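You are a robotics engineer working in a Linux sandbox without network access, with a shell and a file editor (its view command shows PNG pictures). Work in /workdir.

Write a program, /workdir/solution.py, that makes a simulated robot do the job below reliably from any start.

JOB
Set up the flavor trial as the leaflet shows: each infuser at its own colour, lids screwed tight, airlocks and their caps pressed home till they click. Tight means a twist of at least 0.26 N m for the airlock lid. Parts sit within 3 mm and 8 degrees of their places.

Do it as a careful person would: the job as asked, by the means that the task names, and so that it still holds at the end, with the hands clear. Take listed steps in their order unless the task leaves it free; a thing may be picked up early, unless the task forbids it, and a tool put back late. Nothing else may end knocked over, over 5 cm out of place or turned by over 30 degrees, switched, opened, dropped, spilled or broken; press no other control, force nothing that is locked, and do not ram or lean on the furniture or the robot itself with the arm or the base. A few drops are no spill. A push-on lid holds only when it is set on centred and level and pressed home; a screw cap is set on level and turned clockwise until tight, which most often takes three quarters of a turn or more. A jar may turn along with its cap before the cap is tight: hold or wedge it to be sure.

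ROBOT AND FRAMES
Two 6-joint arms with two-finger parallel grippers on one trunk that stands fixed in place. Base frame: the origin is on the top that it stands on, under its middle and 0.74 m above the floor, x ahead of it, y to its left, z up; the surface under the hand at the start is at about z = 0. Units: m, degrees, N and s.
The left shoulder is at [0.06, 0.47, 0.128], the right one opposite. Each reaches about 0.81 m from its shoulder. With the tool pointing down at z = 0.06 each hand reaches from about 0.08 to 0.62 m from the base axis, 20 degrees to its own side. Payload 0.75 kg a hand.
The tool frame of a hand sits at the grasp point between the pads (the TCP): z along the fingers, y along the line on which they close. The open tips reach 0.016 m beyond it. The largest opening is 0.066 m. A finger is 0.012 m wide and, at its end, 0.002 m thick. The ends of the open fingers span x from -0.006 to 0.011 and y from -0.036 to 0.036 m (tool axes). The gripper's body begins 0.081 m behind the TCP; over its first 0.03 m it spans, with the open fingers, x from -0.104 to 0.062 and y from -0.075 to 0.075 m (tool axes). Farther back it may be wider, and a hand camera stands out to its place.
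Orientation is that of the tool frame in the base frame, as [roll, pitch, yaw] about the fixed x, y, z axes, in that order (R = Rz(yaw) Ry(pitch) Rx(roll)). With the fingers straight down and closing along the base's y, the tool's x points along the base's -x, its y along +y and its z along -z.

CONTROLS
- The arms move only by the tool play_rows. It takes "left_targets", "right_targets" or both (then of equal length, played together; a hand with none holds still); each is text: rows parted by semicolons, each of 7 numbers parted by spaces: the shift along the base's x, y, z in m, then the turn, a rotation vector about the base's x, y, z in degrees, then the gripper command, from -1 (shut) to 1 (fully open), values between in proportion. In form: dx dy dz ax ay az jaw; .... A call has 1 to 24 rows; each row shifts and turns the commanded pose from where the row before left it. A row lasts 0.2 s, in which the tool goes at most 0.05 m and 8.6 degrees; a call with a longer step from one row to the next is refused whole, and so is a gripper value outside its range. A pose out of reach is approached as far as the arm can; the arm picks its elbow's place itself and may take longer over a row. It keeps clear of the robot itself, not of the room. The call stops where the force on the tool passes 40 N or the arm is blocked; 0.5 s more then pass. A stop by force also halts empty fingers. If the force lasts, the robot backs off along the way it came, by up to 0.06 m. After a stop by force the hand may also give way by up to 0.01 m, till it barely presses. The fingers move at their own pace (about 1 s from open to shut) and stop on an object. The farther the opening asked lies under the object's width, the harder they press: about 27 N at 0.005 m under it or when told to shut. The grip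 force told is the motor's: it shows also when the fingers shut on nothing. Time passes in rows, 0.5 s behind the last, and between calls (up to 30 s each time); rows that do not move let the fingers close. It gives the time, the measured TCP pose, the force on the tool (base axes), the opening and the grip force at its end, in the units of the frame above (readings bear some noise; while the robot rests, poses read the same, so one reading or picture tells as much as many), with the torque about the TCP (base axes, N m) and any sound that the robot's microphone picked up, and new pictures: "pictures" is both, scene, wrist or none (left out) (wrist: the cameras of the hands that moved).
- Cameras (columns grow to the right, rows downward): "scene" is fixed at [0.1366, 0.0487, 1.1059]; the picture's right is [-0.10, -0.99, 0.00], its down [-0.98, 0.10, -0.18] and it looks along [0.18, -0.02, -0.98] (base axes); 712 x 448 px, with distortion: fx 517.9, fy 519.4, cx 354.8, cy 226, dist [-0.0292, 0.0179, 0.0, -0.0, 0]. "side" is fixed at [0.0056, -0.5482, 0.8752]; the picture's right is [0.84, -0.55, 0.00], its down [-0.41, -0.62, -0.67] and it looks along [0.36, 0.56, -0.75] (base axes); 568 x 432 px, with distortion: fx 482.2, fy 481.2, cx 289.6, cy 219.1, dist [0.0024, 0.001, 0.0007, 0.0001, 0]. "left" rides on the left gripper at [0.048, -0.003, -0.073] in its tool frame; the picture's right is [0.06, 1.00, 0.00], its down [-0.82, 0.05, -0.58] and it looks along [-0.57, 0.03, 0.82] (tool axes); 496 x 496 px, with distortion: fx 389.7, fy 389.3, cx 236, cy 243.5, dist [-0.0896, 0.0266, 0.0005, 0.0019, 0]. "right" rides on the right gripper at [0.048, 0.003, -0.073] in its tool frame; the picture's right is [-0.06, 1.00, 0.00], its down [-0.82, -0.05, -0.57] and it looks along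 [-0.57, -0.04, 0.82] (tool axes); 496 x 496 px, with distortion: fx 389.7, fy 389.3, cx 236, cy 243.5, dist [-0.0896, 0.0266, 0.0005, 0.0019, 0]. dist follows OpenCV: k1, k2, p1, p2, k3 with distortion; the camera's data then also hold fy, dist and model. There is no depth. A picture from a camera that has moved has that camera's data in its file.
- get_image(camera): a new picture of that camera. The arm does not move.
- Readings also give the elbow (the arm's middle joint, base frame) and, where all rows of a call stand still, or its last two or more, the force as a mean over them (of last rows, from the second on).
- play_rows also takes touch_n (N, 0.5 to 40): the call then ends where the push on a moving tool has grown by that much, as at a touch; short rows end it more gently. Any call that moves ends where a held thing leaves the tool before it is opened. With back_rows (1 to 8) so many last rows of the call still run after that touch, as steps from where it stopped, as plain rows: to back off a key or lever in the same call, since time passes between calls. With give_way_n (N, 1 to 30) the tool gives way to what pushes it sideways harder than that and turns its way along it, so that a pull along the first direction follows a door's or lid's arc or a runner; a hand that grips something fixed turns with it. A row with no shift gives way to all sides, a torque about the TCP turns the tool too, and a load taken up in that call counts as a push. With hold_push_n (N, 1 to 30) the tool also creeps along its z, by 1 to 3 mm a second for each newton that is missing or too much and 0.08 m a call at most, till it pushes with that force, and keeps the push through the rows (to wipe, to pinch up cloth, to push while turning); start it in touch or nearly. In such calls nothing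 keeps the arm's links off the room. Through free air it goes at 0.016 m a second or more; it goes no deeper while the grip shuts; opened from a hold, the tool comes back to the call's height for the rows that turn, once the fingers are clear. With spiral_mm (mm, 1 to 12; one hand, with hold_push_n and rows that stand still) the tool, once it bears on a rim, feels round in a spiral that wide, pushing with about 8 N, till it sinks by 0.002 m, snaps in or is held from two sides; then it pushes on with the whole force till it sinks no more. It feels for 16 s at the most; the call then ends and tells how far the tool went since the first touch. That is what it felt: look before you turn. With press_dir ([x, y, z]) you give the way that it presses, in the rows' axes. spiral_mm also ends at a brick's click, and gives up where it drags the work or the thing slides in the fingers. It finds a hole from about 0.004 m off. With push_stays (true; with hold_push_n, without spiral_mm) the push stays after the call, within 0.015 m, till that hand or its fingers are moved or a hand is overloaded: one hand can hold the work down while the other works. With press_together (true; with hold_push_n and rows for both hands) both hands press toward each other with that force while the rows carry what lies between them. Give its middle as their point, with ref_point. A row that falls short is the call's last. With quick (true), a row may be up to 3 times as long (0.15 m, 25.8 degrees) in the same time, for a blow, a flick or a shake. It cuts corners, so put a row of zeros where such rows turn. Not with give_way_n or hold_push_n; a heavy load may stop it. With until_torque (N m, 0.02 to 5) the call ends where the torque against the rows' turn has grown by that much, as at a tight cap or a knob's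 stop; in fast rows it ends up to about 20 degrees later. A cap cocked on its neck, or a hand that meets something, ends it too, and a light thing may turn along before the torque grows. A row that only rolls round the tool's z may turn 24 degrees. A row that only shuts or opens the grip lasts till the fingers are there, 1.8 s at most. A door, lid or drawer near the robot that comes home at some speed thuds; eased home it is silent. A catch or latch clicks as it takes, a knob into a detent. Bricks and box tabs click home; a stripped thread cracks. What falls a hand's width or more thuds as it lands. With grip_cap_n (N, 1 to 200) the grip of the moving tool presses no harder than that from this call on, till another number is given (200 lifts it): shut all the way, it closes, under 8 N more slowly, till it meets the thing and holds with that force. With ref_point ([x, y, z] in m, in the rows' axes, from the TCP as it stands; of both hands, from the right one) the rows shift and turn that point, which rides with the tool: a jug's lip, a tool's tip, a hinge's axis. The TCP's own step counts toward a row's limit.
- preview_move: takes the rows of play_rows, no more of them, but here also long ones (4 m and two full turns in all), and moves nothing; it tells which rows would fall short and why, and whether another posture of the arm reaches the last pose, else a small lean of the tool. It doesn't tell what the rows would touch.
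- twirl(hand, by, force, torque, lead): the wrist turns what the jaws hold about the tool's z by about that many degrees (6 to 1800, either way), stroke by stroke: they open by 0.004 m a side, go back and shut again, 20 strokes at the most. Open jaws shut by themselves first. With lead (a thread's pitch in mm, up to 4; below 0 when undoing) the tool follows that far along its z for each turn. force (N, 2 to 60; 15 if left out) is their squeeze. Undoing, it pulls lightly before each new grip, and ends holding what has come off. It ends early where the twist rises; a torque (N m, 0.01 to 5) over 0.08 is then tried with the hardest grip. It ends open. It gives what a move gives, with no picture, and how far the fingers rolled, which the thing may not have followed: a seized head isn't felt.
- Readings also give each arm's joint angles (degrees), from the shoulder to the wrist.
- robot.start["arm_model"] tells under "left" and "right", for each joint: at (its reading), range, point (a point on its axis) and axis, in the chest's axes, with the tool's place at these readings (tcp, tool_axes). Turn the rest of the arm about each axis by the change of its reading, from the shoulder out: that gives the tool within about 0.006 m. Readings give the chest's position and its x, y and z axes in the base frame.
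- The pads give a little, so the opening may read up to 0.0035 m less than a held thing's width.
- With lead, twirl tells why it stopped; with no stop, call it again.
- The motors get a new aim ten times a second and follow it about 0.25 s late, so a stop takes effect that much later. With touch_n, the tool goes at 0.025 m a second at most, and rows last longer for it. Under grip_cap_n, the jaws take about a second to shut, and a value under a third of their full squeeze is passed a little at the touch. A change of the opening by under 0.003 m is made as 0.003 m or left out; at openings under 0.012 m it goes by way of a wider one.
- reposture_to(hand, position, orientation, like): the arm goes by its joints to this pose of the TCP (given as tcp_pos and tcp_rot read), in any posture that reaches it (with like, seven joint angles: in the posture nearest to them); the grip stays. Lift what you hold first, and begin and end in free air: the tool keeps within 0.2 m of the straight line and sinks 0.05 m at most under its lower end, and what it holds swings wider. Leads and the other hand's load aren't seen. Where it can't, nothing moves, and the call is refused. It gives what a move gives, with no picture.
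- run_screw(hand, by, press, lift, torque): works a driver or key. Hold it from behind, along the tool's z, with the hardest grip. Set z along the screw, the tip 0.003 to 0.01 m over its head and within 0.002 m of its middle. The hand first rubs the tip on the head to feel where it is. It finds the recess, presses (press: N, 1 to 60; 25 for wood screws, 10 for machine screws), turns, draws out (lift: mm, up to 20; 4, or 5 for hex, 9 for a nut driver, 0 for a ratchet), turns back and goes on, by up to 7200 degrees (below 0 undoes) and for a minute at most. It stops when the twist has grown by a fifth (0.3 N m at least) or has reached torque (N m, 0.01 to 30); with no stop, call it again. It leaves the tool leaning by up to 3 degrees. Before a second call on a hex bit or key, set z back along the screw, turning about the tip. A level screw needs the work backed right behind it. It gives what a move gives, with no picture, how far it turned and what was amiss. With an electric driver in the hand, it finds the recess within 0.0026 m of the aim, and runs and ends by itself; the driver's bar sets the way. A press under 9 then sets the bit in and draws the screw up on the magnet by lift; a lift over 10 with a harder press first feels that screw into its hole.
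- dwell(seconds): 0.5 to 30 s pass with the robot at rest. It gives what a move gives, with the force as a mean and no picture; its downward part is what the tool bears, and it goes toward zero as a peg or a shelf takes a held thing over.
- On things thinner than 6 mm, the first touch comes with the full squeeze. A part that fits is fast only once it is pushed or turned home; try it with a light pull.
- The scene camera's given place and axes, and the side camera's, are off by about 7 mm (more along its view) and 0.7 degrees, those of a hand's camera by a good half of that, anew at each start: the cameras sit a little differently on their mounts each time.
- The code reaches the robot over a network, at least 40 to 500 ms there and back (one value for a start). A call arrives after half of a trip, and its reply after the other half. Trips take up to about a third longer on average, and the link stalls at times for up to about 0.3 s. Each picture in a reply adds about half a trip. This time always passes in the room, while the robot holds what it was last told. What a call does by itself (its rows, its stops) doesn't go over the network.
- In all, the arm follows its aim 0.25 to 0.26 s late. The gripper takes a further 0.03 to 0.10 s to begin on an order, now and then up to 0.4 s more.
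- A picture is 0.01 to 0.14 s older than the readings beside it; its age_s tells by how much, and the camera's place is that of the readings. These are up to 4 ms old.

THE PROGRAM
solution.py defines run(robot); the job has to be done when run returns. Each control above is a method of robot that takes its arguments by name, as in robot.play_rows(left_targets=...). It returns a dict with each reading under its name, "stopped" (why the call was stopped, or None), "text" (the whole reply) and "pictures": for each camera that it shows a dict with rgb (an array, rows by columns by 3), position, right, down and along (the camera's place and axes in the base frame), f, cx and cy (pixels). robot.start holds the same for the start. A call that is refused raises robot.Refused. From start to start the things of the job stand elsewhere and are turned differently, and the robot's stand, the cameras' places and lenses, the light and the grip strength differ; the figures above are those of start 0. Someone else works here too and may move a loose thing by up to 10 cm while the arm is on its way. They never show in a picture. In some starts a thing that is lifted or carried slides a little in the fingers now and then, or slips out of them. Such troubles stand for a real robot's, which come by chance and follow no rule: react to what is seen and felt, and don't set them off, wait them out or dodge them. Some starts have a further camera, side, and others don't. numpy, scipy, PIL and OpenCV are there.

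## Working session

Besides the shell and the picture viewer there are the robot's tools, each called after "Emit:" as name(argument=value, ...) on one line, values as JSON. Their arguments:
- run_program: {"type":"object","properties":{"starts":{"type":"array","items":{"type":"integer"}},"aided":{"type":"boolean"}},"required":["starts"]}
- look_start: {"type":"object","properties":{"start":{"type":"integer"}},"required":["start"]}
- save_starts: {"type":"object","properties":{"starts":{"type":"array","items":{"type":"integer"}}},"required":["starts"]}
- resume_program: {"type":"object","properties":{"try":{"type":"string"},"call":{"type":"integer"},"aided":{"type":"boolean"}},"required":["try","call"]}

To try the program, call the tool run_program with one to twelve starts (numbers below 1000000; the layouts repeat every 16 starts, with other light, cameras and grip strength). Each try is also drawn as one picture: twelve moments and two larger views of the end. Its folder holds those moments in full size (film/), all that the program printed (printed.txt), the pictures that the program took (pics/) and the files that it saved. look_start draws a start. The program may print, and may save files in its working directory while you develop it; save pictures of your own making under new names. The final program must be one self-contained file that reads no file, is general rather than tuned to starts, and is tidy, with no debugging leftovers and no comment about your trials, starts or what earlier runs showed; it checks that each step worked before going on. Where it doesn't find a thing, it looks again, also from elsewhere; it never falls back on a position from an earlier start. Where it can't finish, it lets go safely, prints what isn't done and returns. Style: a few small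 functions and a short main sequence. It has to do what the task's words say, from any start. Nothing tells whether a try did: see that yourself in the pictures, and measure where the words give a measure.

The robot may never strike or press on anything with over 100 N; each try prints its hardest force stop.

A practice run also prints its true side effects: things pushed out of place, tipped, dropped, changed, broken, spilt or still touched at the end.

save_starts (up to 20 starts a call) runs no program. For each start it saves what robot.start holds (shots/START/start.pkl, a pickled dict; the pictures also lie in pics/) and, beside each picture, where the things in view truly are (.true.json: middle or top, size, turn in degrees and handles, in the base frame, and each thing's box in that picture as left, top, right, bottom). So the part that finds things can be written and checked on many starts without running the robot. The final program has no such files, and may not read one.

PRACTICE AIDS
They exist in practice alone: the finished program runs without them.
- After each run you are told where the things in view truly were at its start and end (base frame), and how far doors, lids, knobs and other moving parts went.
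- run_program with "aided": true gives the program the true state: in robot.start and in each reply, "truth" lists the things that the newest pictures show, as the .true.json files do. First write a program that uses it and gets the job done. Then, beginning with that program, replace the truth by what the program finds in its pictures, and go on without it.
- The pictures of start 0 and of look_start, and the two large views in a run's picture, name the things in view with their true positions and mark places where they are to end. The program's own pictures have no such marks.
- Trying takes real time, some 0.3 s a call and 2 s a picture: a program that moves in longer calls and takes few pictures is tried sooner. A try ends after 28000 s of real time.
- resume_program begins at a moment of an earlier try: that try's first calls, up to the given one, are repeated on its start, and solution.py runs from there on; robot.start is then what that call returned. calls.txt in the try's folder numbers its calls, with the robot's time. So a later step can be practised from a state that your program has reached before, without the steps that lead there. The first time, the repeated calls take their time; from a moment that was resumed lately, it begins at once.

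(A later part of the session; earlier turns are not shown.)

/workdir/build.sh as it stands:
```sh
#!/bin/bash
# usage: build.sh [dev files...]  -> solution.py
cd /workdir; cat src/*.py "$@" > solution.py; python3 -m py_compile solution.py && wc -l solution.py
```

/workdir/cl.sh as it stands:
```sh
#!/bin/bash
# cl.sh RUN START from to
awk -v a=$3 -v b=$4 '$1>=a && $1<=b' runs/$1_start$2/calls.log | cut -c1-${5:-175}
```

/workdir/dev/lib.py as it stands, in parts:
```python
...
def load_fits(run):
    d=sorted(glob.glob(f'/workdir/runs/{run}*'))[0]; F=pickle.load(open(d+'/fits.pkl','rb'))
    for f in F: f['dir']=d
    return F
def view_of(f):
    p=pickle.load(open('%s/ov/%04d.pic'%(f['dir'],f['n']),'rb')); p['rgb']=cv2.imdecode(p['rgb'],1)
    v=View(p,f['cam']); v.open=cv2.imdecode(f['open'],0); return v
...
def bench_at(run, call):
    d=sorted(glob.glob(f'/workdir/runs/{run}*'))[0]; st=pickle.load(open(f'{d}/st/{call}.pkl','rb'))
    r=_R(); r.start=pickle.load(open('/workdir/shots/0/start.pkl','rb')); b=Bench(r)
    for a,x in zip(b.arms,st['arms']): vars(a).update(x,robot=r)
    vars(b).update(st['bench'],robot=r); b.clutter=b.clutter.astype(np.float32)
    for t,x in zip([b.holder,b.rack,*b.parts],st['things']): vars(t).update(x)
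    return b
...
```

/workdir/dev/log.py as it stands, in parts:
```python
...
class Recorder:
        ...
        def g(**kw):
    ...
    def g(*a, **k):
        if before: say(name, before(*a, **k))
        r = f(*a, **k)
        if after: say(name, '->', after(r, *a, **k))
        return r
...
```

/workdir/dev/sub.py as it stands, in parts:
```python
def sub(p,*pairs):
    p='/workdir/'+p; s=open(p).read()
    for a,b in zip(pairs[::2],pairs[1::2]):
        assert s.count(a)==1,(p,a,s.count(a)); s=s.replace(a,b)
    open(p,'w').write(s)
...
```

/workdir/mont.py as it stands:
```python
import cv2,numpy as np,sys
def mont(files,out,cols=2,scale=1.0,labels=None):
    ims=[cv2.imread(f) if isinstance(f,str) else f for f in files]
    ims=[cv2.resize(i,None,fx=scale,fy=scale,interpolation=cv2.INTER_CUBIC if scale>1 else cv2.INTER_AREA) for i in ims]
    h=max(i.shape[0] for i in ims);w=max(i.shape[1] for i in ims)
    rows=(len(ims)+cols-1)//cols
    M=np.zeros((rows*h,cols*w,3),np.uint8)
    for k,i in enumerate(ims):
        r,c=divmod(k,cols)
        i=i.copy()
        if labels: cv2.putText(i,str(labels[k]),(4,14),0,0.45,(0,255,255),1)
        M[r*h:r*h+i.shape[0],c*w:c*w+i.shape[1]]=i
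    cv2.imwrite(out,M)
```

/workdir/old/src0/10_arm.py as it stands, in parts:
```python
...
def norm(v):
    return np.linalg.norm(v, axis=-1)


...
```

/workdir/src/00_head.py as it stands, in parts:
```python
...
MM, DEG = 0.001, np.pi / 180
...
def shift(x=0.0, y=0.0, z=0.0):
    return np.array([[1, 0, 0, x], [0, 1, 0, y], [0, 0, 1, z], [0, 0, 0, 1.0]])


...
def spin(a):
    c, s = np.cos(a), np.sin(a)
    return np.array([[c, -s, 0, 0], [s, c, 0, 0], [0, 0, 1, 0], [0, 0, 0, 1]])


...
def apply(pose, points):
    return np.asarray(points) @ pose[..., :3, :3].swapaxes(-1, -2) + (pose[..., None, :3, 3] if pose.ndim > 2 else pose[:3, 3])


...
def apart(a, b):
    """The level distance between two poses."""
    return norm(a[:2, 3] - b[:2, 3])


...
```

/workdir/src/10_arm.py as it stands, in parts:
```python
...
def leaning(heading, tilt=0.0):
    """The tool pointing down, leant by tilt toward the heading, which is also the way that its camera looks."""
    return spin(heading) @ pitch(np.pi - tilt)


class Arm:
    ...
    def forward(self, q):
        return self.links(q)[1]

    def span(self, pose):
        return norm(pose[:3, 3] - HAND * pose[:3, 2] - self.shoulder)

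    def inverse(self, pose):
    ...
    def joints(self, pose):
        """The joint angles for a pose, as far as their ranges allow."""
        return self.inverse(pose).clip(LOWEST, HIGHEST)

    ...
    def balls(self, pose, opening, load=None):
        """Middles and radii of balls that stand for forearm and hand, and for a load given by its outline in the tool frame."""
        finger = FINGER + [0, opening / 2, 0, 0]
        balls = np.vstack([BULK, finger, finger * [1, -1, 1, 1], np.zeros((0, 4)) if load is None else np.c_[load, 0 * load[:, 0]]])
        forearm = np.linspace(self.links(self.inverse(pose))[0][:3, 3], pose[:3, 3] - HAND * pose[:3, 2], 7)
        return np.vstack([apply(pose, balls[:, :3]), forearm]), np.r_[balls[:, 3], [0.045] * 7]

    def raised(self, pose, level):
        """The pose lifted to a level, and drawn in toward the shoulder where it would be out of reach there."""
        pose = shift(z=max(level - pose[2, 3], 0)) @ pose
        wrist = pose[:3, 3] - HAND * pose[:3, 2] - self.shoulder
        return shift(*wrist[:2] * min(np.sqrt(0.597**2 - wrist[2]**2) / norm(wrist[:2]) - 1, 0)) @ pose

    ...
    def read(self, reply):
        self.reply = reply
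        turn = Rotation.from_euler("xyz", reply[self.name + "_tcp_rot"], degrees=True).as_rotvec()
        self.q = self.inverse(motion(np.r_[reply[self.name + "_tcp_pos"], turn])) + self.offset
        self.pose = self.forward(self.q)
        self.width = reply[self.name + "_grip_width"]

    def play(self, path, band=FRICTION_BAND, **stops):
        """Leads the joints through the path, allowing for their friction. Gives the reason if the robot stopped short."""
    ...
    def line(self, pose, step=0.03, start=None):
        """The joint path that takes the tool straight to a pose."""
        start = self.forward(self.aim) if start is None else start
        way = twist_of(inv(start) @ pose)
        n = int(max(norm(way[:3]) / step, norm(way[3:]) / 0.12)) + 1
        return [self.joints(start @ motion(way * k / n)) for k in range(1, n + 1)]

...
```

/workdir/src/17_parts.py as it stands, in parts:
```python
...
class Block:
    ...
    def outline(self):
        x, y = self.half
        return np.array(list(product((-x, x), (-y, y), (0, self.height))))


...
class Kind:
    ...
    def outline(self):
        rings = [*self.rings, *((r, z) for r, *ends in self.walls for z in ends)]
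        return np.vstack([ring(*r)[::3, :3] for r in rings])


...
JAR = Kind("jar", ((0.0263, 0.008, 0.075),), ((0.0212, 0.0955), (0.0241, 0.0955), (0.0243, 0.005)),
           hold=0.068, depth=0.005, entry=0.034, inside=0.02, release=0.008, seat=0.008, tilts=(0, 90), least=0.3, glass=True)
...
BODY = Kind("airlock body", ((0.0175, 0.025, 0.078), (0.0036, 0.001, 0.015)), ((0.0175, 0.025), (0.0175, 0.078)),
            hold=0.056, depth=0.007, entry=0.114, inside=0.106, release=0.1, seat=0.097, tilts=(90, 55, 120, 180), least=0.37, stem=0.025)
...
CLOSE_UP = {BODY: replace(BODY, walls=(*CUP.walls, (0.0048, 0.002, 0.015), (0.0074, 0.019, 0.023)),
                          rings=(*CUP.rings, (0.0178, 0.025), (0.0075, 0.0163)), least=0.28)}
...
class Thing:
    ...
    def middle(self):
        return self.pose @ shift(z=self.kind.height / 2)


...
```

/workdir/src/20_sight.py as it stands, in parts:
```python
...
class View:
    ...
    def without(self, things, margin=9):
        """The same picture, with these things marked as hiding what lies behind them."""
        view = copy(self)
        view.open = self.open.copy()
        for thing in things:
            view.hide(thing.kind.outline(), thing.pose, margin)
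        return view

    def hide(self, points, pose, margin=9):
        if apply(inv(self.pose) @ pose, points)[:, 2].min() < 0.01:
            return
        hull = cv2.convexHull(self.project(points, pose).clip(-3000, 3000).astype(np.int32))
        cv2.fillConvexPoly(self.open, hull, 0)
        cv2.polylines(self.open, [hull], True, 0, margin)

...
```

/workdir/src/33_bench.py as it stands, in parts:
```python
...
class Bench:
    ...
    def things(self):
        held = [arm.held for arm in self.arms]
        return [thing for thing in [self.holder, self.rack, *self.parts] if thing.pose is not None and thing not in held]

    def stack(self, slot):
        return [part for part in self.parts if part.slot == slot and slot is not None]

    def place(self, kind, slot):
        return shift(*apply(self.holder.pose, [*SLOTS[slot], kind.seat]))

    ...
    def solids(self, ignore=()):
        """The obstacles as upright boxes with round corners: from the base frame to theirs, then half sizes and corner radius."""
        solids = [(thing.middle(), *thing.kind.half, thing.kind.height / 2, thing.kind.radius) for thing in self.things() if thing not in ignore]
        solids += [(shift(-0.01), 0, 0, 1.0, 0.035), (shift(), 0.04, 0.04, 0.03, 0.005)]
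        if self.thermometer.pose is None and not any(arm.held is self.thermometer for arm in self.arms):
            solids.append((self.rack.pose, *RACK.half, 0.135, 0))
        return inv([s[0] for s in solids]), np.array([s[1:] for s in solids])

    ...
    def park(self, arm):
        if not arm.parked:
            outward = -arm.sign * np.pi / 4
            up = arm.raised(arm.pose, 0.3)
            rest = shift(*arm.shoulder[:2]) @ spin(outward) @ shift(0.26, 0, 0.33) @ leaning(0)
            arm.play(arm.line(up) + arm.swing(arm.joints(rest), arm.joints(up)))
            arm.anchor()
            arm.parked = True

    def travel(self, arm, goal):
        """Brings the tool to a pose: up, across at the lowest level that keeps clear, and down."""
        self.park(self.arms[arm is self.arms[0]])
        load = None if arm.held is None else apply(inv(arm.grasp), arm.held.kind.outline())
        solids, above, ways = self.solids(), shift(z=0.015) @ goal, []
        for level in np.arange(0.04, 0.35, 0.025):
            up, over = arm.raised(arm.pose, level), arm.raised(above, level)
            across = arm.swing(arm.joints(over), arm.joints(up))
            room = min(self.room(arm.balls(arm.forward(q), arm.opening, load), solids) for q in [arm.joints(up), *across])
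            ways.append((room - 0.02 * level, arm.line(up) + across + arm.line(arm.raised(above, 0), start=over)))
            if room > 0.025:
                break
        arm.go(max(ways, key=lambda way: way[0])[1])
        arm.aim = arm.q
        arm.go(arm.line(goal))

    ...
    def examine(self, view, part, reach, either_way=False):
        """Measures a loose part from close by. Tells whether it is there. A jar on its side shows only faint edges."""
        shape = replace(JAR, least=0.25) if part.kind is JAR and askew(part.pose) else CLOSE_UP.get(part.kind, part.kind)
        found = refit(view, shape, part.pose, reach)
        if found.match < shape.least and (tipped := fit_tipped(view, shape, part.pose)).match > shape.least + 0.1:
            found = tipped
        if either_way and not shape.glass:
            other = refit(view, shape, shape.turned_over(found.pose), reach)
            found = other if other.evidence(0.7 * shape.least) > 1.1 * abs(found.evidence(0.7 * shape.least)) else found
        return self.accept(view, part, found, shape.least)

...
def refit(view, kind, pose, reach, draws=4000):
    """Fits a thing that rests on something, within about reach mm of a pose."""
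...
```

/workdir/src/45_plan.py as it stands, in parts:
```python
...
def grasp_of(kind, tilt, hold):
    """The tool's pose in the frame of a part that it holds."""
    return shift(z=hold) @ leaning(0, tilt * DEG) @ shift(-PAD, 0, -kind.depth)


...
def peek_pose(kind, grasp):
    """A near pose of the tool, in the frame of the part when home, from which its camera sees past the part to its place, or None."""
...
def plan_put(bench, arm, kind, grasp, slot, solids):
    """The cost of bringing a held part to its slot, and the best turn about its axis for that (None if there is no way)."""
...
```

```bash
cd /workdir && sed -n 113,166p runs/061_start268/dev.txt | cut -c1-200; ./cl.sh 061 268 163 176 230
```

```text
[143] !!! MISHAP the jar is not where it was
[143] === recover
[149]   fit check_holder holder 0.56/0.62 moved [0.6 0.6 0.2] tilt 0.0 | err [1.3 0.1 0.2] tilt 0
[149]   fit check_holder holder 0.56/0.62 moved [0.6 0.6 0.2] tilt 0.0 | err [1.3 0.1 0.2] tilt 0
[149] spot -> holder 0.50 [290. -10.]
[149]   fit check_holder holder 0.52/1.00 moved [ 2.1 -0.7  0.3] tilt 0.0 | err [1.1 0.3 0.3] tilt 0
[149] === advance jar t 284
[150] spot -> jar 0.88 [ 14. 180.]
[150] spot -> jar 0.44 [ 26.8 142.6] fallen
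[154]   fit <genexpr> jar 0.52/1.00 moved [ 4.2 -1.7  4.7] tilt 0.1 | err [ 3.2 -2.7 -0.5] tilt 0
[154]   fit inspect jar 0.54/1.00 moved [-0.1  1.1  1.4] tilt 0.2 | err [ 3.1 -1.6  0.9] tilt 0
[154] pick_up jar left slot 2 tilt 12 head -100 open 66 cost 3.6 turn True at [ 18.1 179.4  48.9]
[157]   fit examine jar 0.52/1.00 moved [-0.5  0.1  0.3] tilt 0.5 | err [ 2.6 -1.5  1.2] tilt 0
[162]   fit examine jar 0.50/1.00 moved [ 0.4  0.2 -0.2] tilt 0.6 | err [ 3.1 -1.3  1. ] tilt 0
[163] reach_in -> [ 0.8 -2.4  0.2] F [-1.2 -1.5  3.9] Mz 0.03 w 65.9 g 0
[164] pick_up -> jar left slot 2 tilt 12 head -100 open 66 cost 2.8 turn True at [ 18.1 179.7  49. ] F [-1.8 -2.2  3.7] Mz 0.08 w 51.9 g 17 grasp off [2.3 0.  4.2]
[168]   fit see_held jar 0.11/0.84 moved [ 2.5 -2.5  2.3] tilt 3.2 | err [ 8.8 -9.9 -4.1] tilt 60
[168]   fit see_held jar 0.13/0.83 moved [-2.3  3.9  6.8] tilt 9.7 | err [ 4.1 -3.5  0.3] tilt 60
[168] !!! MISHAP the jar is not seen in the fingers
[168] === recover
[168] set_down jar
[172]   fit see_held jar 0.13/0.80 moved [ 0.6 -0.6  4. ] tilt 4.7 | err [ 6.1 -7.9 -3. ] tilt 58
[172]   fit see_held jar 0.13/0.86 moved [-0.8  2.6  5.2] tilt 5.5 | err [ 4.7 -4.7 -1.7] tilt 58
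[182]   fit check_holder holder 0.54/0.74 moved [-10.8  15.2  -0.5] tilt 0.0 | err [ 1.9 -0.4 -0.5] tilt 0
[182]   fit check_holder holder 0.54/0.76 moved [-11.3  15.9   0.4] tilt 0.0 | err [1.4 0.4 0.4] tilt 0
[182] spot -> holder 0.51 [280.   6.]
[182]   fit check_holder holder 0.53/1.00 moved [ 0.4 -1.8  0.3] tilt 0.0 | err [1.4 0.2 0.3] tilt 0
[182] === advance jar t 347
[182] pick_up jar left slot 2 tilt -12 head -70 open 66 cost 2.0 turn True at [160.  120.   42.8]
[186]   fit examine jar 0.11/1.00 moved [-1.9  9.9 -0.9] tilt 0.1 | err [-14.9  12.9  14.9] tilt 90
[186]   fit examine jar 0.15/1.00 moved [-2.3  9.8  2. ] tilt 8.9 | err [-15.3  12.8  21.8] tilt 90
[186] !!! MISHAP the jar is not where it was
[186] === recover
[192]   fit check_holder holder 0.56/0.62 moved [ 0.1 -0.2  0.3] tilt 0.0 | err [1.6 0.1 0.3] tilt 0
[192]   fit check_holder holder 0.56/0.62 moved [ 0.1 -0.2  0.2] tilt 0.0 | err [1.5 0.1 0.2] tilt 0
[192] spot -> holder 0.52 [280.   6.]
[192]   fit check_holder holder 0.53/1.00 moved [ 0.4 -1.9  0.3] tilt 0.0 | err [1.4 0.1 0.3] tilt 0
[192] === advance jar t 371
[193] spot -> jar 0.44 [270. -58.]
[193] spot -> jar 0.42 [ 233.2 -127.4] fallen
[197]   fit inspect jar 0.30/1.00 moved [0.1 0.1 0.3] tilt 86.6
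[197]   fit inspect jar 0.36/1.00 moved [ 0.1 -0.3 -0.5] tilt 35.1
[197] pick_up jar right slot 2 tilt -42 head -73 open 66 cost 3.6 turn True at [279.9 -63.5  35.5]
[204]   fit examine jar 0.37/1.00 moved [ -0.5 -12.5 -21.9] tilt 22.1
[207]   fit examine jar 0.28/0.92 moved [  0.8 -11.9   2.5] tilt 22.2
[207]   fit refine rack 0.74/0.48 moved [-0.2 -4.5  0.9] tilt 0.0
[210]   fit examine jar 0.25/0.84 moved [ -3.9 -11.    0.6] tilt 22.1
[210]   fit examine jar 0.30/0.93 moved [ 1.3 -3.1 -1.6] tilt 12.7
[210] !!! MISHAP the jar is not where it was
[210] === recover
[216]   fit check_holder holder 0.56/0.62 moved [ 0.1 -0.2  0.2] tilt 0.0 | err [1.6 0.2 0.2] tilt 0
[216]   fit check_holder holder 0.56/0.62 moved [ 0.2 -0.2  0.2] tilt 0.0 | err [1.6 0.1 0.2] tilt 0
[216] spot -> holder 0.51 [280.   6.]
[216]   fit check_holder holder 0.52/1.00 moved [ 0.4 -1.9  0.3] tilt 0.0 | err [1.4 0.1 0.3] tilt 0
163 l reach_in<pick_up [ 17.4 176.3  76.7] F [-1.2 -1.5  3.9] w 65.9 jar[15, 181, 48]/0/-2
164 l grip<pick_up [ 17.4 176.   76.1] F [-1.8 -2.2  3.7] w 51.9 jar[14, 181, 48]/0/-1
165 l travel<put_in [305.2  44.2 311.9] F [  6.8 -12.2   7.9] w 51.5 jar[302, 44, 285]/1/41 jar[294, 12, 56]/0/-102
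166 l travel<put_in [350.7 -36.  147.6] F [-0.1  1.5  2.6] w 51.1 jar[345, -27, 127]/49/40 the[389, -45, 67]/0/-91
167 l travel<put_in [346.  -30.2 119. ] F [  8.2 -12.3   3.5] w 51.1 jar[340, -20, 100]/60/38 the[389, -45, 67]/0/-92
169 l travel<set_down [160.7 124.4 156.7] F [ 1.2 -0.3  1.7] w 50.7 jar[151, 135, 136]/60/37
170 l travel<set_down [158.8 123.9 103.6] F [ 0.7 -1.6  1.5] w 50.7 jar[150, 136, 83]/60/37
171 l travel<set_down [164.2 117.1  95. ] F [ 0.3 -0.8  3.4] w 50.7 jar[156, 129, 75]/58/38
173 l line_up<set_down [163.1 116.5  86.7] F [ 1.2 -0.3  2.7] w 50.7 jar[156, 128, 66]/58/39
174 l settle<line_up [161.  115.7  80.6] F [0.5 0.4 1.4] w 50.7 jar[154, 128, 60]/58/38
175 l set_down<free_hands [160.2 115.1  70.6] F [1.6 0.7 2.6] w 50.7 jar[153, 127, 50]/58/38
176 l relax<let_go [158.8 115.3  70. ] F [-1.6  4.4 -0.5] w 50.7 jar[152, 127, 50]/59/38
```

```bash
cd /workdir && cat > dev/t70.py <<'EOF'
exec(open('/workdir/dev/lib.py').read())
F=load_fits('061_start263')
print(F[0].keys())
for n in (768,781,794,807,820,833,913):
    f=[f for f in F if f['n']==n][0]
    v=view_of(f); shape=CLOSE_UP[BODY]
    # the neighbour
    nb=[g for g in F if g['n']<n and g.get('who','')=='refine' and 'body' in str(g.get('kind',''))]
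    print(n,{k:f[k] for k in f if k in('who','kind','match')},len(nb))
EOF
timeout 200 python3 dev/t70.py; ls runs/061_start263/st | sort -n | tr '\n' ' '
```

```text
dict_keys(['n', 'who', 'kind', 'cam', 'open', 'prior', 'sigma', 'pivot', 'pose', 'match', 'truth', 'dir'])
768 {'who': 'examine', 'kind': 'airlock body', 'match': np.float64(0.2533582959856306)} 6
781 {'who': 'examine', 'kind': 'airlock body', 'match': np.float64(0.21502854652011516)} 7
794 {'who': 'examine', 'kind': 'airlock body', 'match': np.float64(0.21553527202802836)} 8
807 {'who': 'examine', 'kind': 'airlock body', 'match': np.float64(0.21832031564614207)} 9
820 {'who': 'examine', 'kind': 'airlock body', 'match': np.float64(0.22297784471020257)} 10
833 {'who': 'examine', 'kind': 'airlock body', 'match': np.float64(0.24356405513802754)} 11
913 {'who': 'examine', 'kind': 'airlock body', 'match': np.float64(0.23285416911419174)} 11
96.pkl 132.pkl 148.pkl 234.pkl 259.pkl 290.pkl 321.pkl 352.pkl 382.pkl 411.pkl 472.pkl 504.pkl 563.pkl 573.pkl 595.pkl 629.pkl 687.pkl 697.pkl 710.pkl 744.pkl 762.pkl 774.pkl 787.pkl 800.pkl 813.pkl 826.pkl 839.pkl 886.pkl 900.pkl 906.pkl 919.pkl 951.pkl 966.pkl 994.pkl 1028.pkl 1058.pkl 1091.pkl 1105.pkl 1130.pkl 1145.pkl 1175.pkl 1188.pkl 
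```

```bash
cd /workdir && cat src/10_arm.py; cat dev/t44.py
```

```text
# ---------------------------------------------------------------- arms

ELBOW, FOREARM, HAND = np.array([0.0595, 0.0, 0.3]), 0.3, 0.2
LOWEST, HIGHEST = DEG * np.array([[-172, -100, 5, -172, -102, -172], [172, 68, 170, 172, 122, 172]])
FRICTION_BAND = DEG * np.array([0.3, 0.55, 0.5, 0.14, 0.1, 0.2])
STIFFNESS = np.array([200, 230, 240, 80, 80, 80])
WIDEST, PAD = 0.066, 0.003
CAMERA = shift(0.048, 0, -0.073) @ pitch(-35 * DEG)


def box(x0, x1, y, z0, z1):
    """Balls (x, y, z, radius) that fill a box."""
    return [(*p, 0.005) for p in product(*(np.linspace(a, b, int((b - a) / 0.024) + 2) for a, b in ((x0, x1), (-y, y), (z0, z1))))]


BULK = np.array(box(-0.027, 0.027, 0.075, -0.11, -0.06) + box(0.03, 0.062, 0.02, -0.1, -0.066) + box(-0.12, -0.03, 0.03, -0.13, -0.081)
                + [(0, 0, z, 0.045) for z in (-0.14, -0.18, -0.22)])
FINGER = np.array([(x, y, z, 0) for z in np.linspace(0.015, -0.057, 10) for y in (0, 0.0086 - 0.44 * z) for x in
                   np.linspace(np.interp(z, [-0.057, 0.015], [-0.03, -0.0025]), np.interp(z, [-0.055, -0.04, 0.015], [0.028, 0.017, 0.008]), 3)])


def finger_outlines(opening):
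    """The corners of what each finger hides from the hand's camera, in the tool frame."""
    corners = np.array([(-0.003, 0, 0.015), (0.009, 0, 0.015), (-0.014, 0, -0.05), (0.022, 0.014, -0.04), (0, 0.06, -0.04)]) + [0, opening / 2, 0]
    return np.array([corners, corners * [1, -1, 1]])


def leaning(heading, tilt=0.0):
    """The tool pointing down, leant by tilt toward the heading, which is also the way that its camera looks."""
    return spin(heading) @ pitch(np.pi - tilt)


class Arm:
    """One arm. Its joint readings are off by constant angles (offset), and so is the seat of its camera (mount)."""

    def __init__(self, robot, name):
        self.robot, self.name = robot, name
        self.sign = -1 if name == "left" else 1
        self.shoulder = np.add(robot.start["arm_model"][name]["point"][1], robot.start["chest position"])
        self.offset, self.slack, self.opening, self.bumps = np.zeros(6), np.zeros(6), WIDEST, []
        self.held, self.grasp, self.parked, self.clicked = None, None, False, False
        self.read(robot.start)
        self.aim, self.command = self.q, self.pose
        self.mount = inv(self.pose) @ View(robot.start["pictures"][name]).pose

    def links(self, q):
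        """The poses of elbow and tool."""
        s = self.sign
        elbow = shift(*self.shoulder) @ spin(s * q[0]) @ pitch(q[1]) @ shift(*ELBOW) @ pitch(q[2])
        return elbow, elbow @ shift(z=FOREARM) @ spin(s * q[3]) @ pitch(q[4]) @ spin(s * q[5]) @ shift(z=HAND)

    def forward(self, q):
        return self.links(q)[1]

    def span(self, pose):
        return norm(pose[:3, 3] - HAND * pose[:3, 2] - self.shoulder)

    def inverse(self, pose):
        s, upper, kink = self.sign, norm(ELBOW), np.arctan2(ELBOW[0], ELBOW[2])
        wrist, span = pose[:3, 3] - HAND * pose[:3, 2] - self.shoulder, np.clip(self.span(pose), 0.05, 0.6057)
        lift = np.arctan2(norm(wrist[:2]), wrist[2]) - kink - np.arccos((upper**2 + span**2 - FOREARM**2) / (2 * upper * span))
        bend = np.pi + kink - np.arccos((upper**2 + FOREARM**2 - span**2) / (2 * upper * FOREARM))
        m = (spin(bearing(wrist)) @ pitch(lift + bend)).T @ pose
        return np.array([s * bearing(wrist), lift, bend, s * bearing(m[:, 2]), np.arccos(np.clip(m[2, 2], -1, 1)),
                         s * np.arctan2(m[2, 1], -m[2, 0])])

    def joints(self, pose):
        """The joint angles for a pose, as far as their ranges allow."""
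        return self.inverse(pose).clip(LOWEST, HIGHEST)

    def strain(self, pose):
        """What it costs to work at a pose: nothing while the joints are far from their limits and the hand has met nothing there."""
        q, span = self.inverse(pose), self.span(pose)
        limits = np.maximum(LOWEST - q, q - HIGHEST)
        if span > 0.604 or limits.max() > 0 or q[4] < 12 * DEG:
            return np.inf
        bumps = sum(norm((bump - pose)[:3, 3]) < 0.03 and angle_between(bump, pose) < 25 * DEG for bump in self.bumps)
        return (8 * bumps + excess(limits, -12 * DEG, 5 * DEG).sum() + excess(span, 0.565, 0.018) + excess(span, 0.594, 0.002)
                + excess(-span, -0.26, 0.03) + excess(-q[4], -30 * DEG, 10 * DEG) + excess(abs(q[3]), 20 * DEG, 70 * DEG))

    def balls(self, pose, opening, load=None):
        """Middles and radii of balls that stand for forearm and hand, and for a load given by its outline in the tool frame."""
        finger = FINGER + [0, opening / 2, 0, 0]
        balls = np.vstack([BULK, finger, finger * [1, -1, 1, 1], np.zeros((0, 4)) if load is None else np.c_[load, 0 * load[:, 0]]])
        forearm = np.linspace(self.links(self.inverse(pose))[0][:3, 3], pose[:3, 3] - HAND * pose[:3, 2], 7)
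        return np.vstack([apply(pose, balls[:, :3]), forearm]), np.r_[balls[:, 3], [0.045] * 7]

    def raised(self, pose, level):
        """The pose lifted to a level, and drawn in toward the shoulder where it would be out of reach there."""
        pose = shift(z=max(level - pose[2, 3], 0)) @ pose
        wrist = pose[:3, 3] - HAND * pose[:3, 2] - self.shoulder
        return shift(*wrist[:2] * min(np.sqrt(0.597**2 - wrist[2]**2) / norm(wrist[:2]) - 1, 0)) @ pose

    def leaning_on(self, force):
        """How far the joints have to be led beyond their place to bear on something with a force."""
        return np.array([(self.forward(self.q + e) - self.pose)[:3, 3] @ force for e in 1e-5 * np.eye(6)]) / 1e-5 / STIFFNESS

    def read(self, reply):
        self.reply = reply
        turn = Rotation.from_euler("xyz", reply[self.name + "_tcp_rot"], degrees=True).as_rotvec()
        self.q = self.inverse(motion(np.r_[reply[self.name + "_tcp_pos"], turn])) + self.offset
        self.pose = self.forward(self.q)
        self.width = reply[self.name + "_grip_width"]

    def play(self, path, band=FRICTION_BAND, **stops):
        """Leads the joints through the path, allowing for their friction. Gives the reason if the robot stopped short."""
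        q, rows, lead = self.aim, [], self.inverse(self.command) - self.aim - self.slack
        for goal in path:
            self.slack += (np.sign(goal - q) * band - self.slack) * np.minimum(abs(goal - q) / (0.3 * DEG), 1)
            q, before, self.command = goal, self.command, self.forward((goal + self.slack + lead).clip(LOWEST - 2.5 * DEG, HIGHEST + 2.5 * DEG))
            step = np.r_[(self.command - before)[:3, 3], twist_of(self.command @ inv(before))[3:] / DEG]
            n = int(max(norm(step[:3]) / 0.049, norm(step[3:]) / 8.5)) + 1
            rows += [" ".join(f"{v:.6f}" for v in [*step / n, 2 * self.opening / WIDEST - 1])] * n
        self.aim, self.parked = q, False
        for k in range(0, len(rows), 24):
            self.read(self.robot.play_rows(**{self.name + "_targets": ";".join(rows[k:k + 24])}, **stops))
            self.clicked |= bool(re.search("^heard.*(snap|click)", self.reply["text"], re.M))
            if self.reply["stopped"]:
                self.halt()
                return self.reply["stopped"]
            if short := "out of reach" in self.reply["text"]:
                break
        if short or norm((self.pose - self.forward(q))[:3, 3]) > 0.08 or angle_between(self.pose, self.forward(q)) > 15 * DEG:
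            self.halt()
            self.anchor()
            return "fell short"

    def relax(self):
        """Stops pushing, and stays where it is."""
        self.play([self.q], band=0)

    def halt(self):
        self.aim, self.command, self.slack = self.q, self.forward(self.q - self.offset), np.zeros(6)

    def anchor(self):
        """Sends the arm to the pose that it was led to, so that the robot's commanded pose is known exactly."""
        turn = Rotation.from_matrix(self.command[:3, :3]).as_euler("xyz", degrees=True)
        with suppress(self.robot.Refused):
            self.read(self.robot.reposture_to(hand=self.name, position=self.command[:3, 3].tolist(), orientation=turn.tolist(),
                                              like=self.reply[self.name + "_joint angles"]))
        self.aim = self.q

    def go(self, path):
        stopped = self.play(path)
        if stopped and "left the tool" in stopped:
            raise Slip(f"a part slipped out of the {self.name} hand")
        if stopped:
            self.bumps.append(self.forward(path[-1]))
            self.blocked()

    def blocked(self, why="the hand has met something"):
        """Gives a step up, and notes the pose as one to keep away from."""
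        self.bumps.append(self.pose)
        raise Mishap(why)

    def line(self, pose, step=0.03, start=None):
        """The joint path that takes the tool straight to a pose."""
        start = self.forward(self.aim) if start is None else start
        way = twist_of(inv(start) @ pose)
        n = int(max(norm(way[:3]) / step, norm(way[3:]) / 0.12)) + 1
        return [self.joints(start @ motion(way * k / n)) for k in range(1, n + 1)]

    def swing(self, q, start=None):
        """The joint path that turns all joints evenly."""
        start = self.aim if start is None else start
        n = int((abs(q - start) / [0.07, 0.07, 0.07, 0.12, 0.12, 0.13]).max()) + 1
        return [start + (q - start) * k / n for k in range(1, n + 1)]

    def settle(self, pose, within=0.7 * MM, tries=4):
        """Corrects what the soft joints leave, coming in from the side from which the tool will go on down."""
        goal = self.inverse(pose)
        back = goal - np.where(self.inverse(shift(z=-0.015) @ pose) - goal < -1e-3, -1, 1) * 0.35 * DEG
        for k in range(tries):
            self.aim = self.q if k < 2 else (self.q + goal) / 2
            self.go([back, back, (back + goal) / 2, goal])
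            miss = norm((self.pose - pose)[:3, 3] * [1, 1, 0.4])
            if miss < within:
                break
            if k and miss > 0.006:
                self.blocked()

    def grip(self, opening, force=20):
        self.opening = min(opening, WIDEST)
        self.play([self.aim], grip_cap_n=force)

    def view(self, picture=None):
        """A picture of the hand's camera, with the fingers marked as hiding what lies behind them."""
        picture = picture or self.robot.get_image(camera=self.name)["pictures"][self.name]
        view = View(picture, self.pose @ self.mount)
        for finger in finger_outlines(self.width):
            view.hide(finger, self.pose)
        return view


import re,glob,sys,collections
for kind in ('jar','infuser','lid','airlock body','airlock bell','airlock cap','thermometer'):
    out=[]
    for f in sorted(glob.glob(f'runs/{sys.argv[1]}_*/dev.txt')):
        cur=None;n=0;o=''
        for l in open(f):
            if '=== advance' in l or 'END' in l:
                if n: o+=' %d'%n
                cur=l.split('advance ')[-1].rsplit(' t ',1)[0]; n=0
            if cur==kind and '] lower ->' in l: n+=1
        out.append(o.strip())
    print(kind,' | '.join(out))
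```

```bash
cd /workdir && cat > dev/t70.py <<'EOF'
exec(open('/workdir/dev/lib.py').read())
F=load_fits('061_start263')
for n in (768,781,794,807,820,833):
    f=[f for f in F if f['n']==n][0]
    v=view_of(f); shape=CLOSE_UP[BODY]
    nb=[g for g in F if g['n']<n and g['who']=='refine' and 'body' in g['kind']][-1]
    other=Thing(BODY,'white',nb['pose'])
    a=refit(v,shape,f['prior'],8); b=refit(v.without([other],1),shape,f['prior'],8); c=refit(v.without([other],5),shape,f['prior'],8)
    print(n,[(round(x.match,2),round(x.seen,2),((x.pose-f['prior'])[:3,3]*1000).round(1)) for x in (a,b,c)])
EOF
timeout 200 python3 dev/t70.py
cat > dev/t71.py <<'EOF'
import re,glob,sys,numpy as np
# how far the descents of travel ran sideways
for run in ('060','061'):
    out=[]
    for f in sorted(glob.glob(f'/workdir/runs/{run}_*/calls.log')):
        L=open(f).read().splitlines()
        out.append(len(L))
    print(run,out)
print(L[160])
EOF
python3 dev/t71.py
```

```text
768 [(np.float64(0.25), np.float64(1.0), array([-2.1,  2.3,  1.6])), (np.float64(0.43), np.float64(0.29), array([ 1.1,  3.5, -0.2])), (np.float64(0.44), np.float64(0.23), array([ 1. ,  3.7, -0.1]))]
781 [(np.float64(0.22), np.float64(1.0), array([1.4, 2.4, 0. ])), (np.float64(0.31), np.float64(0.68), array([1.5, 2.6, 0.1])), (np.float64(0.32), np.float64(0.67), array([1.5, 2.5, 0. ]))]
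794 [(np.float64(0.22), np.float64(1.0), array([0.5, 3.3, 0.4])), (np.float64(0.29), np.float64(0.67), array([ 1.5,  4.3, -0.5])), (np.float64(0.33), np.float64(0.63), array([1.6, 3.6, 0.1]))]
807 [(np.float64(0.22), np.float64(1.0), array([ 1.5,  2. , -0.3])), (np.float64(0.34), np.float64(0.66), array([ 2. ,  2.1, -0.4])), (np.float64(0.34), np.float64(0.64), array([3.5, 3.3, 0. ]))]
820 [(np.float64(0.22), np.float64(1.0), array([-1.7,  2. ,  0.1])), (np.float64(0.32), np.float64(0.65), array([ 2.6,  3.2, -1. ])), (np.float64(0.34), np.float64(0.65), array([ 0.9,  2.4, -1.5]))]
833 [(np.float64(0.24), np.float64(1.0), array([-2.1,  2.5,  0.6])), (np.float64(0.33), np.float64(0.66), array([ 0.7,  2.9, -0.8])), (np.float64(0.36), np.float64(0.64), array([ 0.6,  3. , -0.9]))]
060 [1011, 847, 839, 825, 1024, 812, 885, 946, 837, 896, 1008, 839]
061 [871, 951, 1005, 883, 808, 1009, 793, 896, 808, 843, 926, 851]
202 l settle<line_up [269.4 -84.3 111.4] F [-2.7  7.8 -4.8] w 50.8 jar[268, -93, 83]/2/46
```

```bash
cd /workdir && cp -r src old/src_061 && cat > dev/e71.py <<'EOF'
exec(open('/workdir/dev/sub.py').read())
sub('/workdir/src/10_arm.py',
'''    def swing(self, q, start=None):
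''',
'''    def climb(self, level, start=None):
        """The joint path up to a level: straight up as far as the arm reaches so. It includes its start."""
        start = self.forward(self.aim) if start is None else start
        levels = np.linspace(start[2, 3], level, int(max(level - start[2, 3], 0) / 0.03) + 2)
        return [self.joints(self.raised(start, z)) for z in levels]

    def swing(self, q, start=None):
''')
sub('/workdir/src/33_bench.py',
'''            up = arm.raised(arm.pose, 0.3)
''','''            up = arm.climb(0.3)
''',
'''            arm.play(arm.line(up) + arm.swing(arm.joints(rest), arm.joints(up)))
''','''            arm.play(up[1:] + arm.swing(arm.joints(rest), up[-1]))
''',
'''            up, over = arm.raised(arm.pose, level), arm.raised(above, level)
            across = arm.swing(arm.joints(over), arm.joints(up))
            room = min(self.room(arm.balls(arm.forward(q), arm.opening, load), solids) for q in [arm.joints(up), *across])
            ways.append((room - 0.02 * level, arm.line(up) + across + arm.line(arm.raised(above, 0), start=over)))
''','''            up, down = arm.climb(level), arm.climb(level, above)[::-1]
            across = arm.swing(down[0], up[-1])
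            room = min(self.room(arm.balls(arm.forward(q), arm.opening, load), solids) for q in [up[-1], *across])
            ways.append((room - 0.02 * level, up[1:] + across + down[1:]))
''',
'''        found = refit(view, shape, part.pose, reach)
        if found.match < shape.least and (tipped''','''        found = refit(view, shape, part.pose, reach)
        if found.match < shape.least:
            view = view.without([other for other in self.things() if other in self.parts
                                 and apart(other.middle(), view.pose) < apart(part.middle(), view.pose)], 5)
            found = refit(view, shape, part.pose, reach)
        if found.match < shape.least and (tipped''')
EOF
python3 dev/e71.py; grep -n "start=" src/*.py; grep -n "def apart" -A3 src/00_head.py; grep -n "\.line(" src/35_calib.py; grep -n "travel\|climb\|raised" dev/log.py | head; cat src/35_calib.py
```

```text
src/10_arm.py:156:    def line(self, pose, step=0.03, start=None):
src/10_arm.py:163:    def swing(self, q, start=None):
src/33_bench.py:126:            ways.append((room - 0.02 * level, arm.line(up) + across + arm.line(arm.raised(above, 0), start=over)))
76:def apart(a, b):
77-    """The level distance between two poses."""
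78-    return norm(a[:2, 3] - b[:2, 3])
79-
# ---------------------------------------------------------------- calibration

# From the holder: ahead, toward the arm's own side, up; then heading and tilt in degrees.
CALIBRATION_VIEWS = [(-0.08, 0.3, 0.22, 50, 0), (-0.03, 0.17, 0.2, 85, 0), (-0.12, 0.1, 0.2, 0, 0), (-0.08, 0.05, 0.17, 50, 15),
                     (-0.02, 0.08, 0.2, 120, -5), (-0.13, 0, 0.17, 10, 10), (-0.2, 0.25, 0.2, 70, 0)]
OFFSET_SPREAD, MOUNT_SPREAD = DEG * np.array([1.2, 0.7, 0.6, 3.0, 1.3, 2.2]), spread(4.5, 4.5, 4.5, 0.35, 0.35, 0.35)


@dataclass
class Sighting:
    """Where the camera of an arm was seen to be: against the holder at joint readings q, or (q None) against the fingers."""
    arm: Arm
    q: np.ndarray
    camera: np.ndarray
    weight: np.ndarray


def sighting(arm, q, view, found, doubt):
    camera = inv(found.pose) @ view.pose
    steps = np.array([twist_of(found.pivot @ camera @ motion(e) @ inv(found.pivot @ camera)) for e in 1e-5 * np.eye(6)]).T / 1e-5
    covariance = inv(steps.T @ found.information @ steps + np.eye(6)) + np.diag(doubt**2)
    return Sighting(arm, q, camera, np.linalg.cholesky(inv(covariance)).T)


def solve_calibration(arms, mounts, holder, sightings):
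    """Sets the offsets and mounts of the arms that explain the sightings best, and gives the holder's pose."""
    def unpack(x):
        for arm, mount, (offset, seat) in zip(arms, mounts, x[3:].reshape(2, 2, 6)):
            arm.offset, arm.mount = offset * OFFSET_SPREAD, mount @ motion(seat * MOUNT_SPREAD)
        return holder @ shift(0.015 * x[0], 0.015 * x[1]) @ spin(2 * DEG * x[2])

    def misfit(x):
        to_holder, rows = inv(unpack(x)), [x]
        for s in sightings:
            camera = s.arm.mount if s.q is None else to_holder @ s.arm.forward(s.q + s.arm.offset) @ s.arm.mount
            error = s.weight @ twist_of(inv(s.camera) @ camera)
            rows.append(error / (1 + error @ error / 25)**0.3)
        return np.concatenate(rows)

    return unpack(least_squares(misfit, np.zeros(27), max_nfev=20).x)


def calibrate(bench):
    """Shows each hand's camera its own fingers and the holder from many sides, to learn where the hand truly is."""
    arms, mounts, guess, sightings = bench.arms, [arm.mount for arm in bench.arms], bench.holder.pose, []

    def learn(arm, q, view, found, doubt):
        if found.match > 0.35 and found.seen > 0.3:
            sightings.append(sighting(arm, q, view, found, doubt))
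            bench.holder.pose = solve_calibration(arms, mounts, guess, sightings)
            for each in arms:
                each.read(each.reply)
                each.aim = each.q

    for arm in arms:
        for k, (x, y, z, heading, tilt) in enumerate(CALIBRATION_VIEWS):
            bench.travel(arm, shift(guess[0, 3] + x, guess[1, 3] - arm.sign * y, z) @ leaning(arm.sign * heading * DEG, tilt * DEG))
            view = arm.view()
            if k == 0:
                bare = View(view.picture, arm.mount)
                learn(arm, None, bare, fit(bare, finger_edges, np.eye(4), MOUNT_SPREAD, arm.mount[:3, 3]), spread(0.3, 0.3, 0.5, 0.2, 0.2, 0.2))
                view = arm.view(view.picture)
            sigma = spread(7, 7, 5, 2.5, 2.5, 2.5) if sum(s.arm is arm for s in sightings) < 3 else spread(5, 5, 4, 1.2, 1.2, 1.2)
            found = fit(view, HOLDER.edges, bench.holder.pose, sigma, (inv(bench.holder.pose) @ arm.pose @ shift(z=-0.15))[:3, 3])
            learn(arm, arm.q - arm.offset, view, found, spread(0.7, 0.7, 0.7, 0.12, 0.12, 0.12))
        if sum(s.arm is arm for s in sightings) < 4:
            raise Mishap(f"the {arm.name} hand's camera does not find the holder")
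    bench.camera_error = shift(*(bench.holder.pose - guess)[:2, 3])

Traceback (most recent call last):
  File "/workdir/dev/e71.py", line 2, in <module>
    sub('/workdir/src/10_arm.py',
    ~~~^^^^^^^^^^^^^^^^^^^^^^^^^^
  File "<string>", line 2, in sub
FileNotFoundError: [Errno 2] No such file or directory: '/workdir//workdir/src/10_arm.py'
```

```bash
cd /workdir && cat > dev/e71.py <<'EOF'
exec(open('/workdir/dev/sub.py').read())
sub('src/10_arm.py',
'''    def swing(self, q, start=None):
''',
'''    def climb(self, level, start):
        """The joint path from a pose up to a level: straight up, as far as the arm reaches so."""
        heights = np.linspace(start[2, 3], level, int(max(level - start[2, 3], 0) / 0.03) + 2)
        return [self.joints(self.raised(start, z)) for z in heights]

    def swing(self, q, start=None):
''',
'''    def line(self, pose, step=0.03, start=None):
''','''    def line(self, pose, step=0.03):
''',
'''        start = self.forward(self.aim) if start is None else start
        way =''','''        start = self.forward(self.aim)
        way =''',
'''    def swing(self, q, start=None):
        """The joint path that turns all joints evenly."""
        start = self.aim if start is None else start
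''','''    def swing(self, q, start):
        """The joint path that turns all joints evenly."""
''')
sub('src/20_sight.py',
'''    def hide(self, points, pose, margin=9):
''','''    def distance_to(self, thing):
        return norm((thing.middle() - self.pose)[:3, 3])

    def hide(self, points, pose, margin=9):
''')
sub('src/33_bench.py',
'''            up = arm.raised(arm.pose, 0.3)
''','''            up = arm.climb(0.3, arm.forward(arm.aim))
''',
'''            arm.play(arm.line(up) + arm.swing(arm.joints(rest), arm.joints(up)))
''','''            arm.play(up[1:] + arm.swing(arm.joints(rest), up[-1]))
''',
'''            up, over = arm.raised(arm.pose, level), arm.raised(above, level)
            across = arm.swing(arm.joints(over), arm.joints(up))
            room = min(self.room(arm.balls(arm.forward(q), arm.opening, load), solids) for q in [arm.joints(up), *across])
            ways.append((room - 0.02 * level, arm.line(up) + across + arm.line(arm.raised(above, 0), start=over)))
''','''            up, down = arm.climb(level, arm.forward(arm.aim)), arm.climb(level, above)[::-1]
            across = arm.swing(down[0], up[-1])
            room = min(self.room(arm.balls(arm.forward(q), arm.opening, load), solids) for q in [up[-1], *across])
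            ways.append((room - 0.02 * level, up[1:] + across + down[1:]))
''',
'''        found = refit(view, shape, part.pose, reach)
        if found.match < shape.least and (tipped''','''        found = refit(view, shape, part.pose, reach)
        if found.match < shape.least:
            nearer = [other for other in self.things() if other in self.parts and view.distance_to(other) < view.distance_to(part)]
            view = view.without(nearer, 5)
            found = refit(view, shape, part.pose, reach)
        if found.match < shape.least and (tipped''')
EOF
python3 dev/e71.py; grep -n "swing(\|start=" src/*.py dev/log.py; diff -r old/src_061 src; cat dev/cfg.json
cat > dev/t72.py <<'EOF'
exec(open('/workdir/dev/lib.py').read())
import os
print(sorted(int(x[:-4]) for x in os.listdir('/workdir/runs/061_start268/st'))[:8])
b=bench_at('061_start268',149); arm=b.arms[0]
# replay the travel of 268 offline
start=shift(.0174,.176,.0761)@leaning(-100*DEG,12*DEG)
jar=[p for p in b.parts if p.kind is JAR and p.slot is None][0]
arm.held=jar; arm.grasp=grasp_of(JAR,12,JAR.hold); arm.aim=arm.q=arm.inverse(start); arm.pose=start
b.arms[1].parked=True
turn=plan_put(b,arm,JAR,arm.grasp,2,b.solids(b.stack(2)))[1]
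goal=b.place(JAR,2)@spin(turn)@peek_pose(JAR,arm.grasp)
def go(path):
    load=apply(inv(arm.grasp),JAR.outline())
    for q in path: print((arm.forward(q)[:3,3]*1000).round(), round(1000*b.room(arm.balls(arm.forward(q),.052,load),b.solids())), round(arm.span(arm.forward(q)),3))
    raise SystemExit
arm.go=go
b.travel(arm,goal)
EOF
timeout 100 python3 dev/t72.py
```

```text
src/10_arm.py:168:    def swing(self, q, start):
src/33_bench.py:113:            arm.play(up[1:] + arm.swing(arm.joints(rest), up[-1]))
src/33_bench.py:124:            across = arm.swing(down[0], up[-1])
diff -r old/src_061/10_arm.py src/10_arm.py
156c156
<     def line(self, pose, step=0.03, start=None):
---
>     def line(self, pose, step=0.03):
158c158
<         start = self.forward(self.aim) if start is None else start
---
>         start = self.forward(self.aim)
163c163,168
<     def swing(self, q, start=None):
---
>     def climb(self, level, start):
>         """The joint path from a pose up to a level: straight up, as far as the arm reaches so."""
>         heights = np.linspace(start[2, 3], level, int(max(level - start[2, 3], 0) / 0.03) + 2)
>         return [self.joints(self.raised(start, z)) for z in heights]
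> 
>     def swing(self, q, start):
165d169
<         start = self.aim if start is None else start
diff -r old/src_061/20_sight.py src/20_sight.py
34a35,37
>     def distance_to(self, thing):
>         return norm((thing.middle() - self.pose)[:3, 3])
> 
diff -r old/src_061/33_bench.py src/33_bench.py
111c111
<             up = arm.raised(arm.pose, 0.3)
---
>             up = arm.climb(0.3, arm.forward(arm.aim))
113c113
<             arm.play(arm.line(up) + arm.swing(arm.joints(rest), arm.joints(up)))
---
>             arm.play(up[1:] + arm.swing(arm.joints(rest), up[-1]))
123,126c123,126
<             up, over = arm.raised(arm.pose, level), arm.raised(above, level)
<             across = arm.swing(arm.joints(over), arm.joints(up))
<             room = min(self.room(arm.balls(arm.forward(q), arm.opening, load), solids) for q in [arm.joints(up), *across])
<             ways.append((room - 0.02 * level, arm.line(up) + across + arm.line(arm.raised(above, 0), start=over)))
---
>             up, down = arm.climb(level, arm.forward(arm.aim)), arm.climb(level, above)[::-1]
>             across = arm.swing(down[0], up[-1])
>             room = min(self.room(arm.balls(arm.forward(q), arm.opening, load), solids) for q in [up[-1], *across])
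>             ways.append((room - 0.02 * level, up[1:] + across + down[1:]))
179a180,183
>         if found.match < shape.least:
>             nearer = [other for other in self.things() if other in self.parts and view.distance_to(other) < view.distance_to(part)]
>             view = view.without(nearer, 5)
>             found = refit(view, shape, part.pose, reach)
{"mishaps":14}
[80, 110, 140, 149, 182, 192, 216, 256]
[ 17. 176. 105.] 37 0.308
[ 17. 176. 135.] 38 0.326
[ 17. 176. 164.] 38 0.345
[ 17. 176. 193.] 38 0.365
[ 17. 176. 223.] 38 0.386
[ 17. 176. 252.] 38 0.409
[ 17. 176. 281.] 38 0.432
[ 17. 176. 311.] 38 0.456
[ 17. 176. 340.] 38 0.481
[ 30. 160. 346.] 24 0.493
[ 44. 145. 350.] 10 0.505
[ 60. 130. 354.] 8 0.516
[ 76. 116. 357.] 21 0.527
[ 94. 104. 359.] 42 0.537
[114.  92. 360.] 46 0.546
[134.  82. 361.] 51 0.555
[155.  73. 360.] 65 0.563
[178.  66. 359.] 83 0.57
[201.  60. 357.] 104 0.577
[224.  56. 354.] 124 0.583
[248.  54. 350.] 143 0.588
[273.  53. 345.] 161 0.593
[298.  55. 340.] 168 0.597
[310.  33. 312.] 139 0.597
[321.  14. 283.] 103 0.597
[330.  -3. 255.] 70 0.597
[339. -18. 226.] 38 0.597
[346. -31. 198.] 14 0.597
[348. -33. 169.] 11 0.587
[348. -33. 141.] 11 0.577
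```

```bash
cd /workdir && ./build.sh dev/log.py && python3 -c "import ast;ast.parse(open('solution.py').read())"
```

```text
1653 solution.py
```

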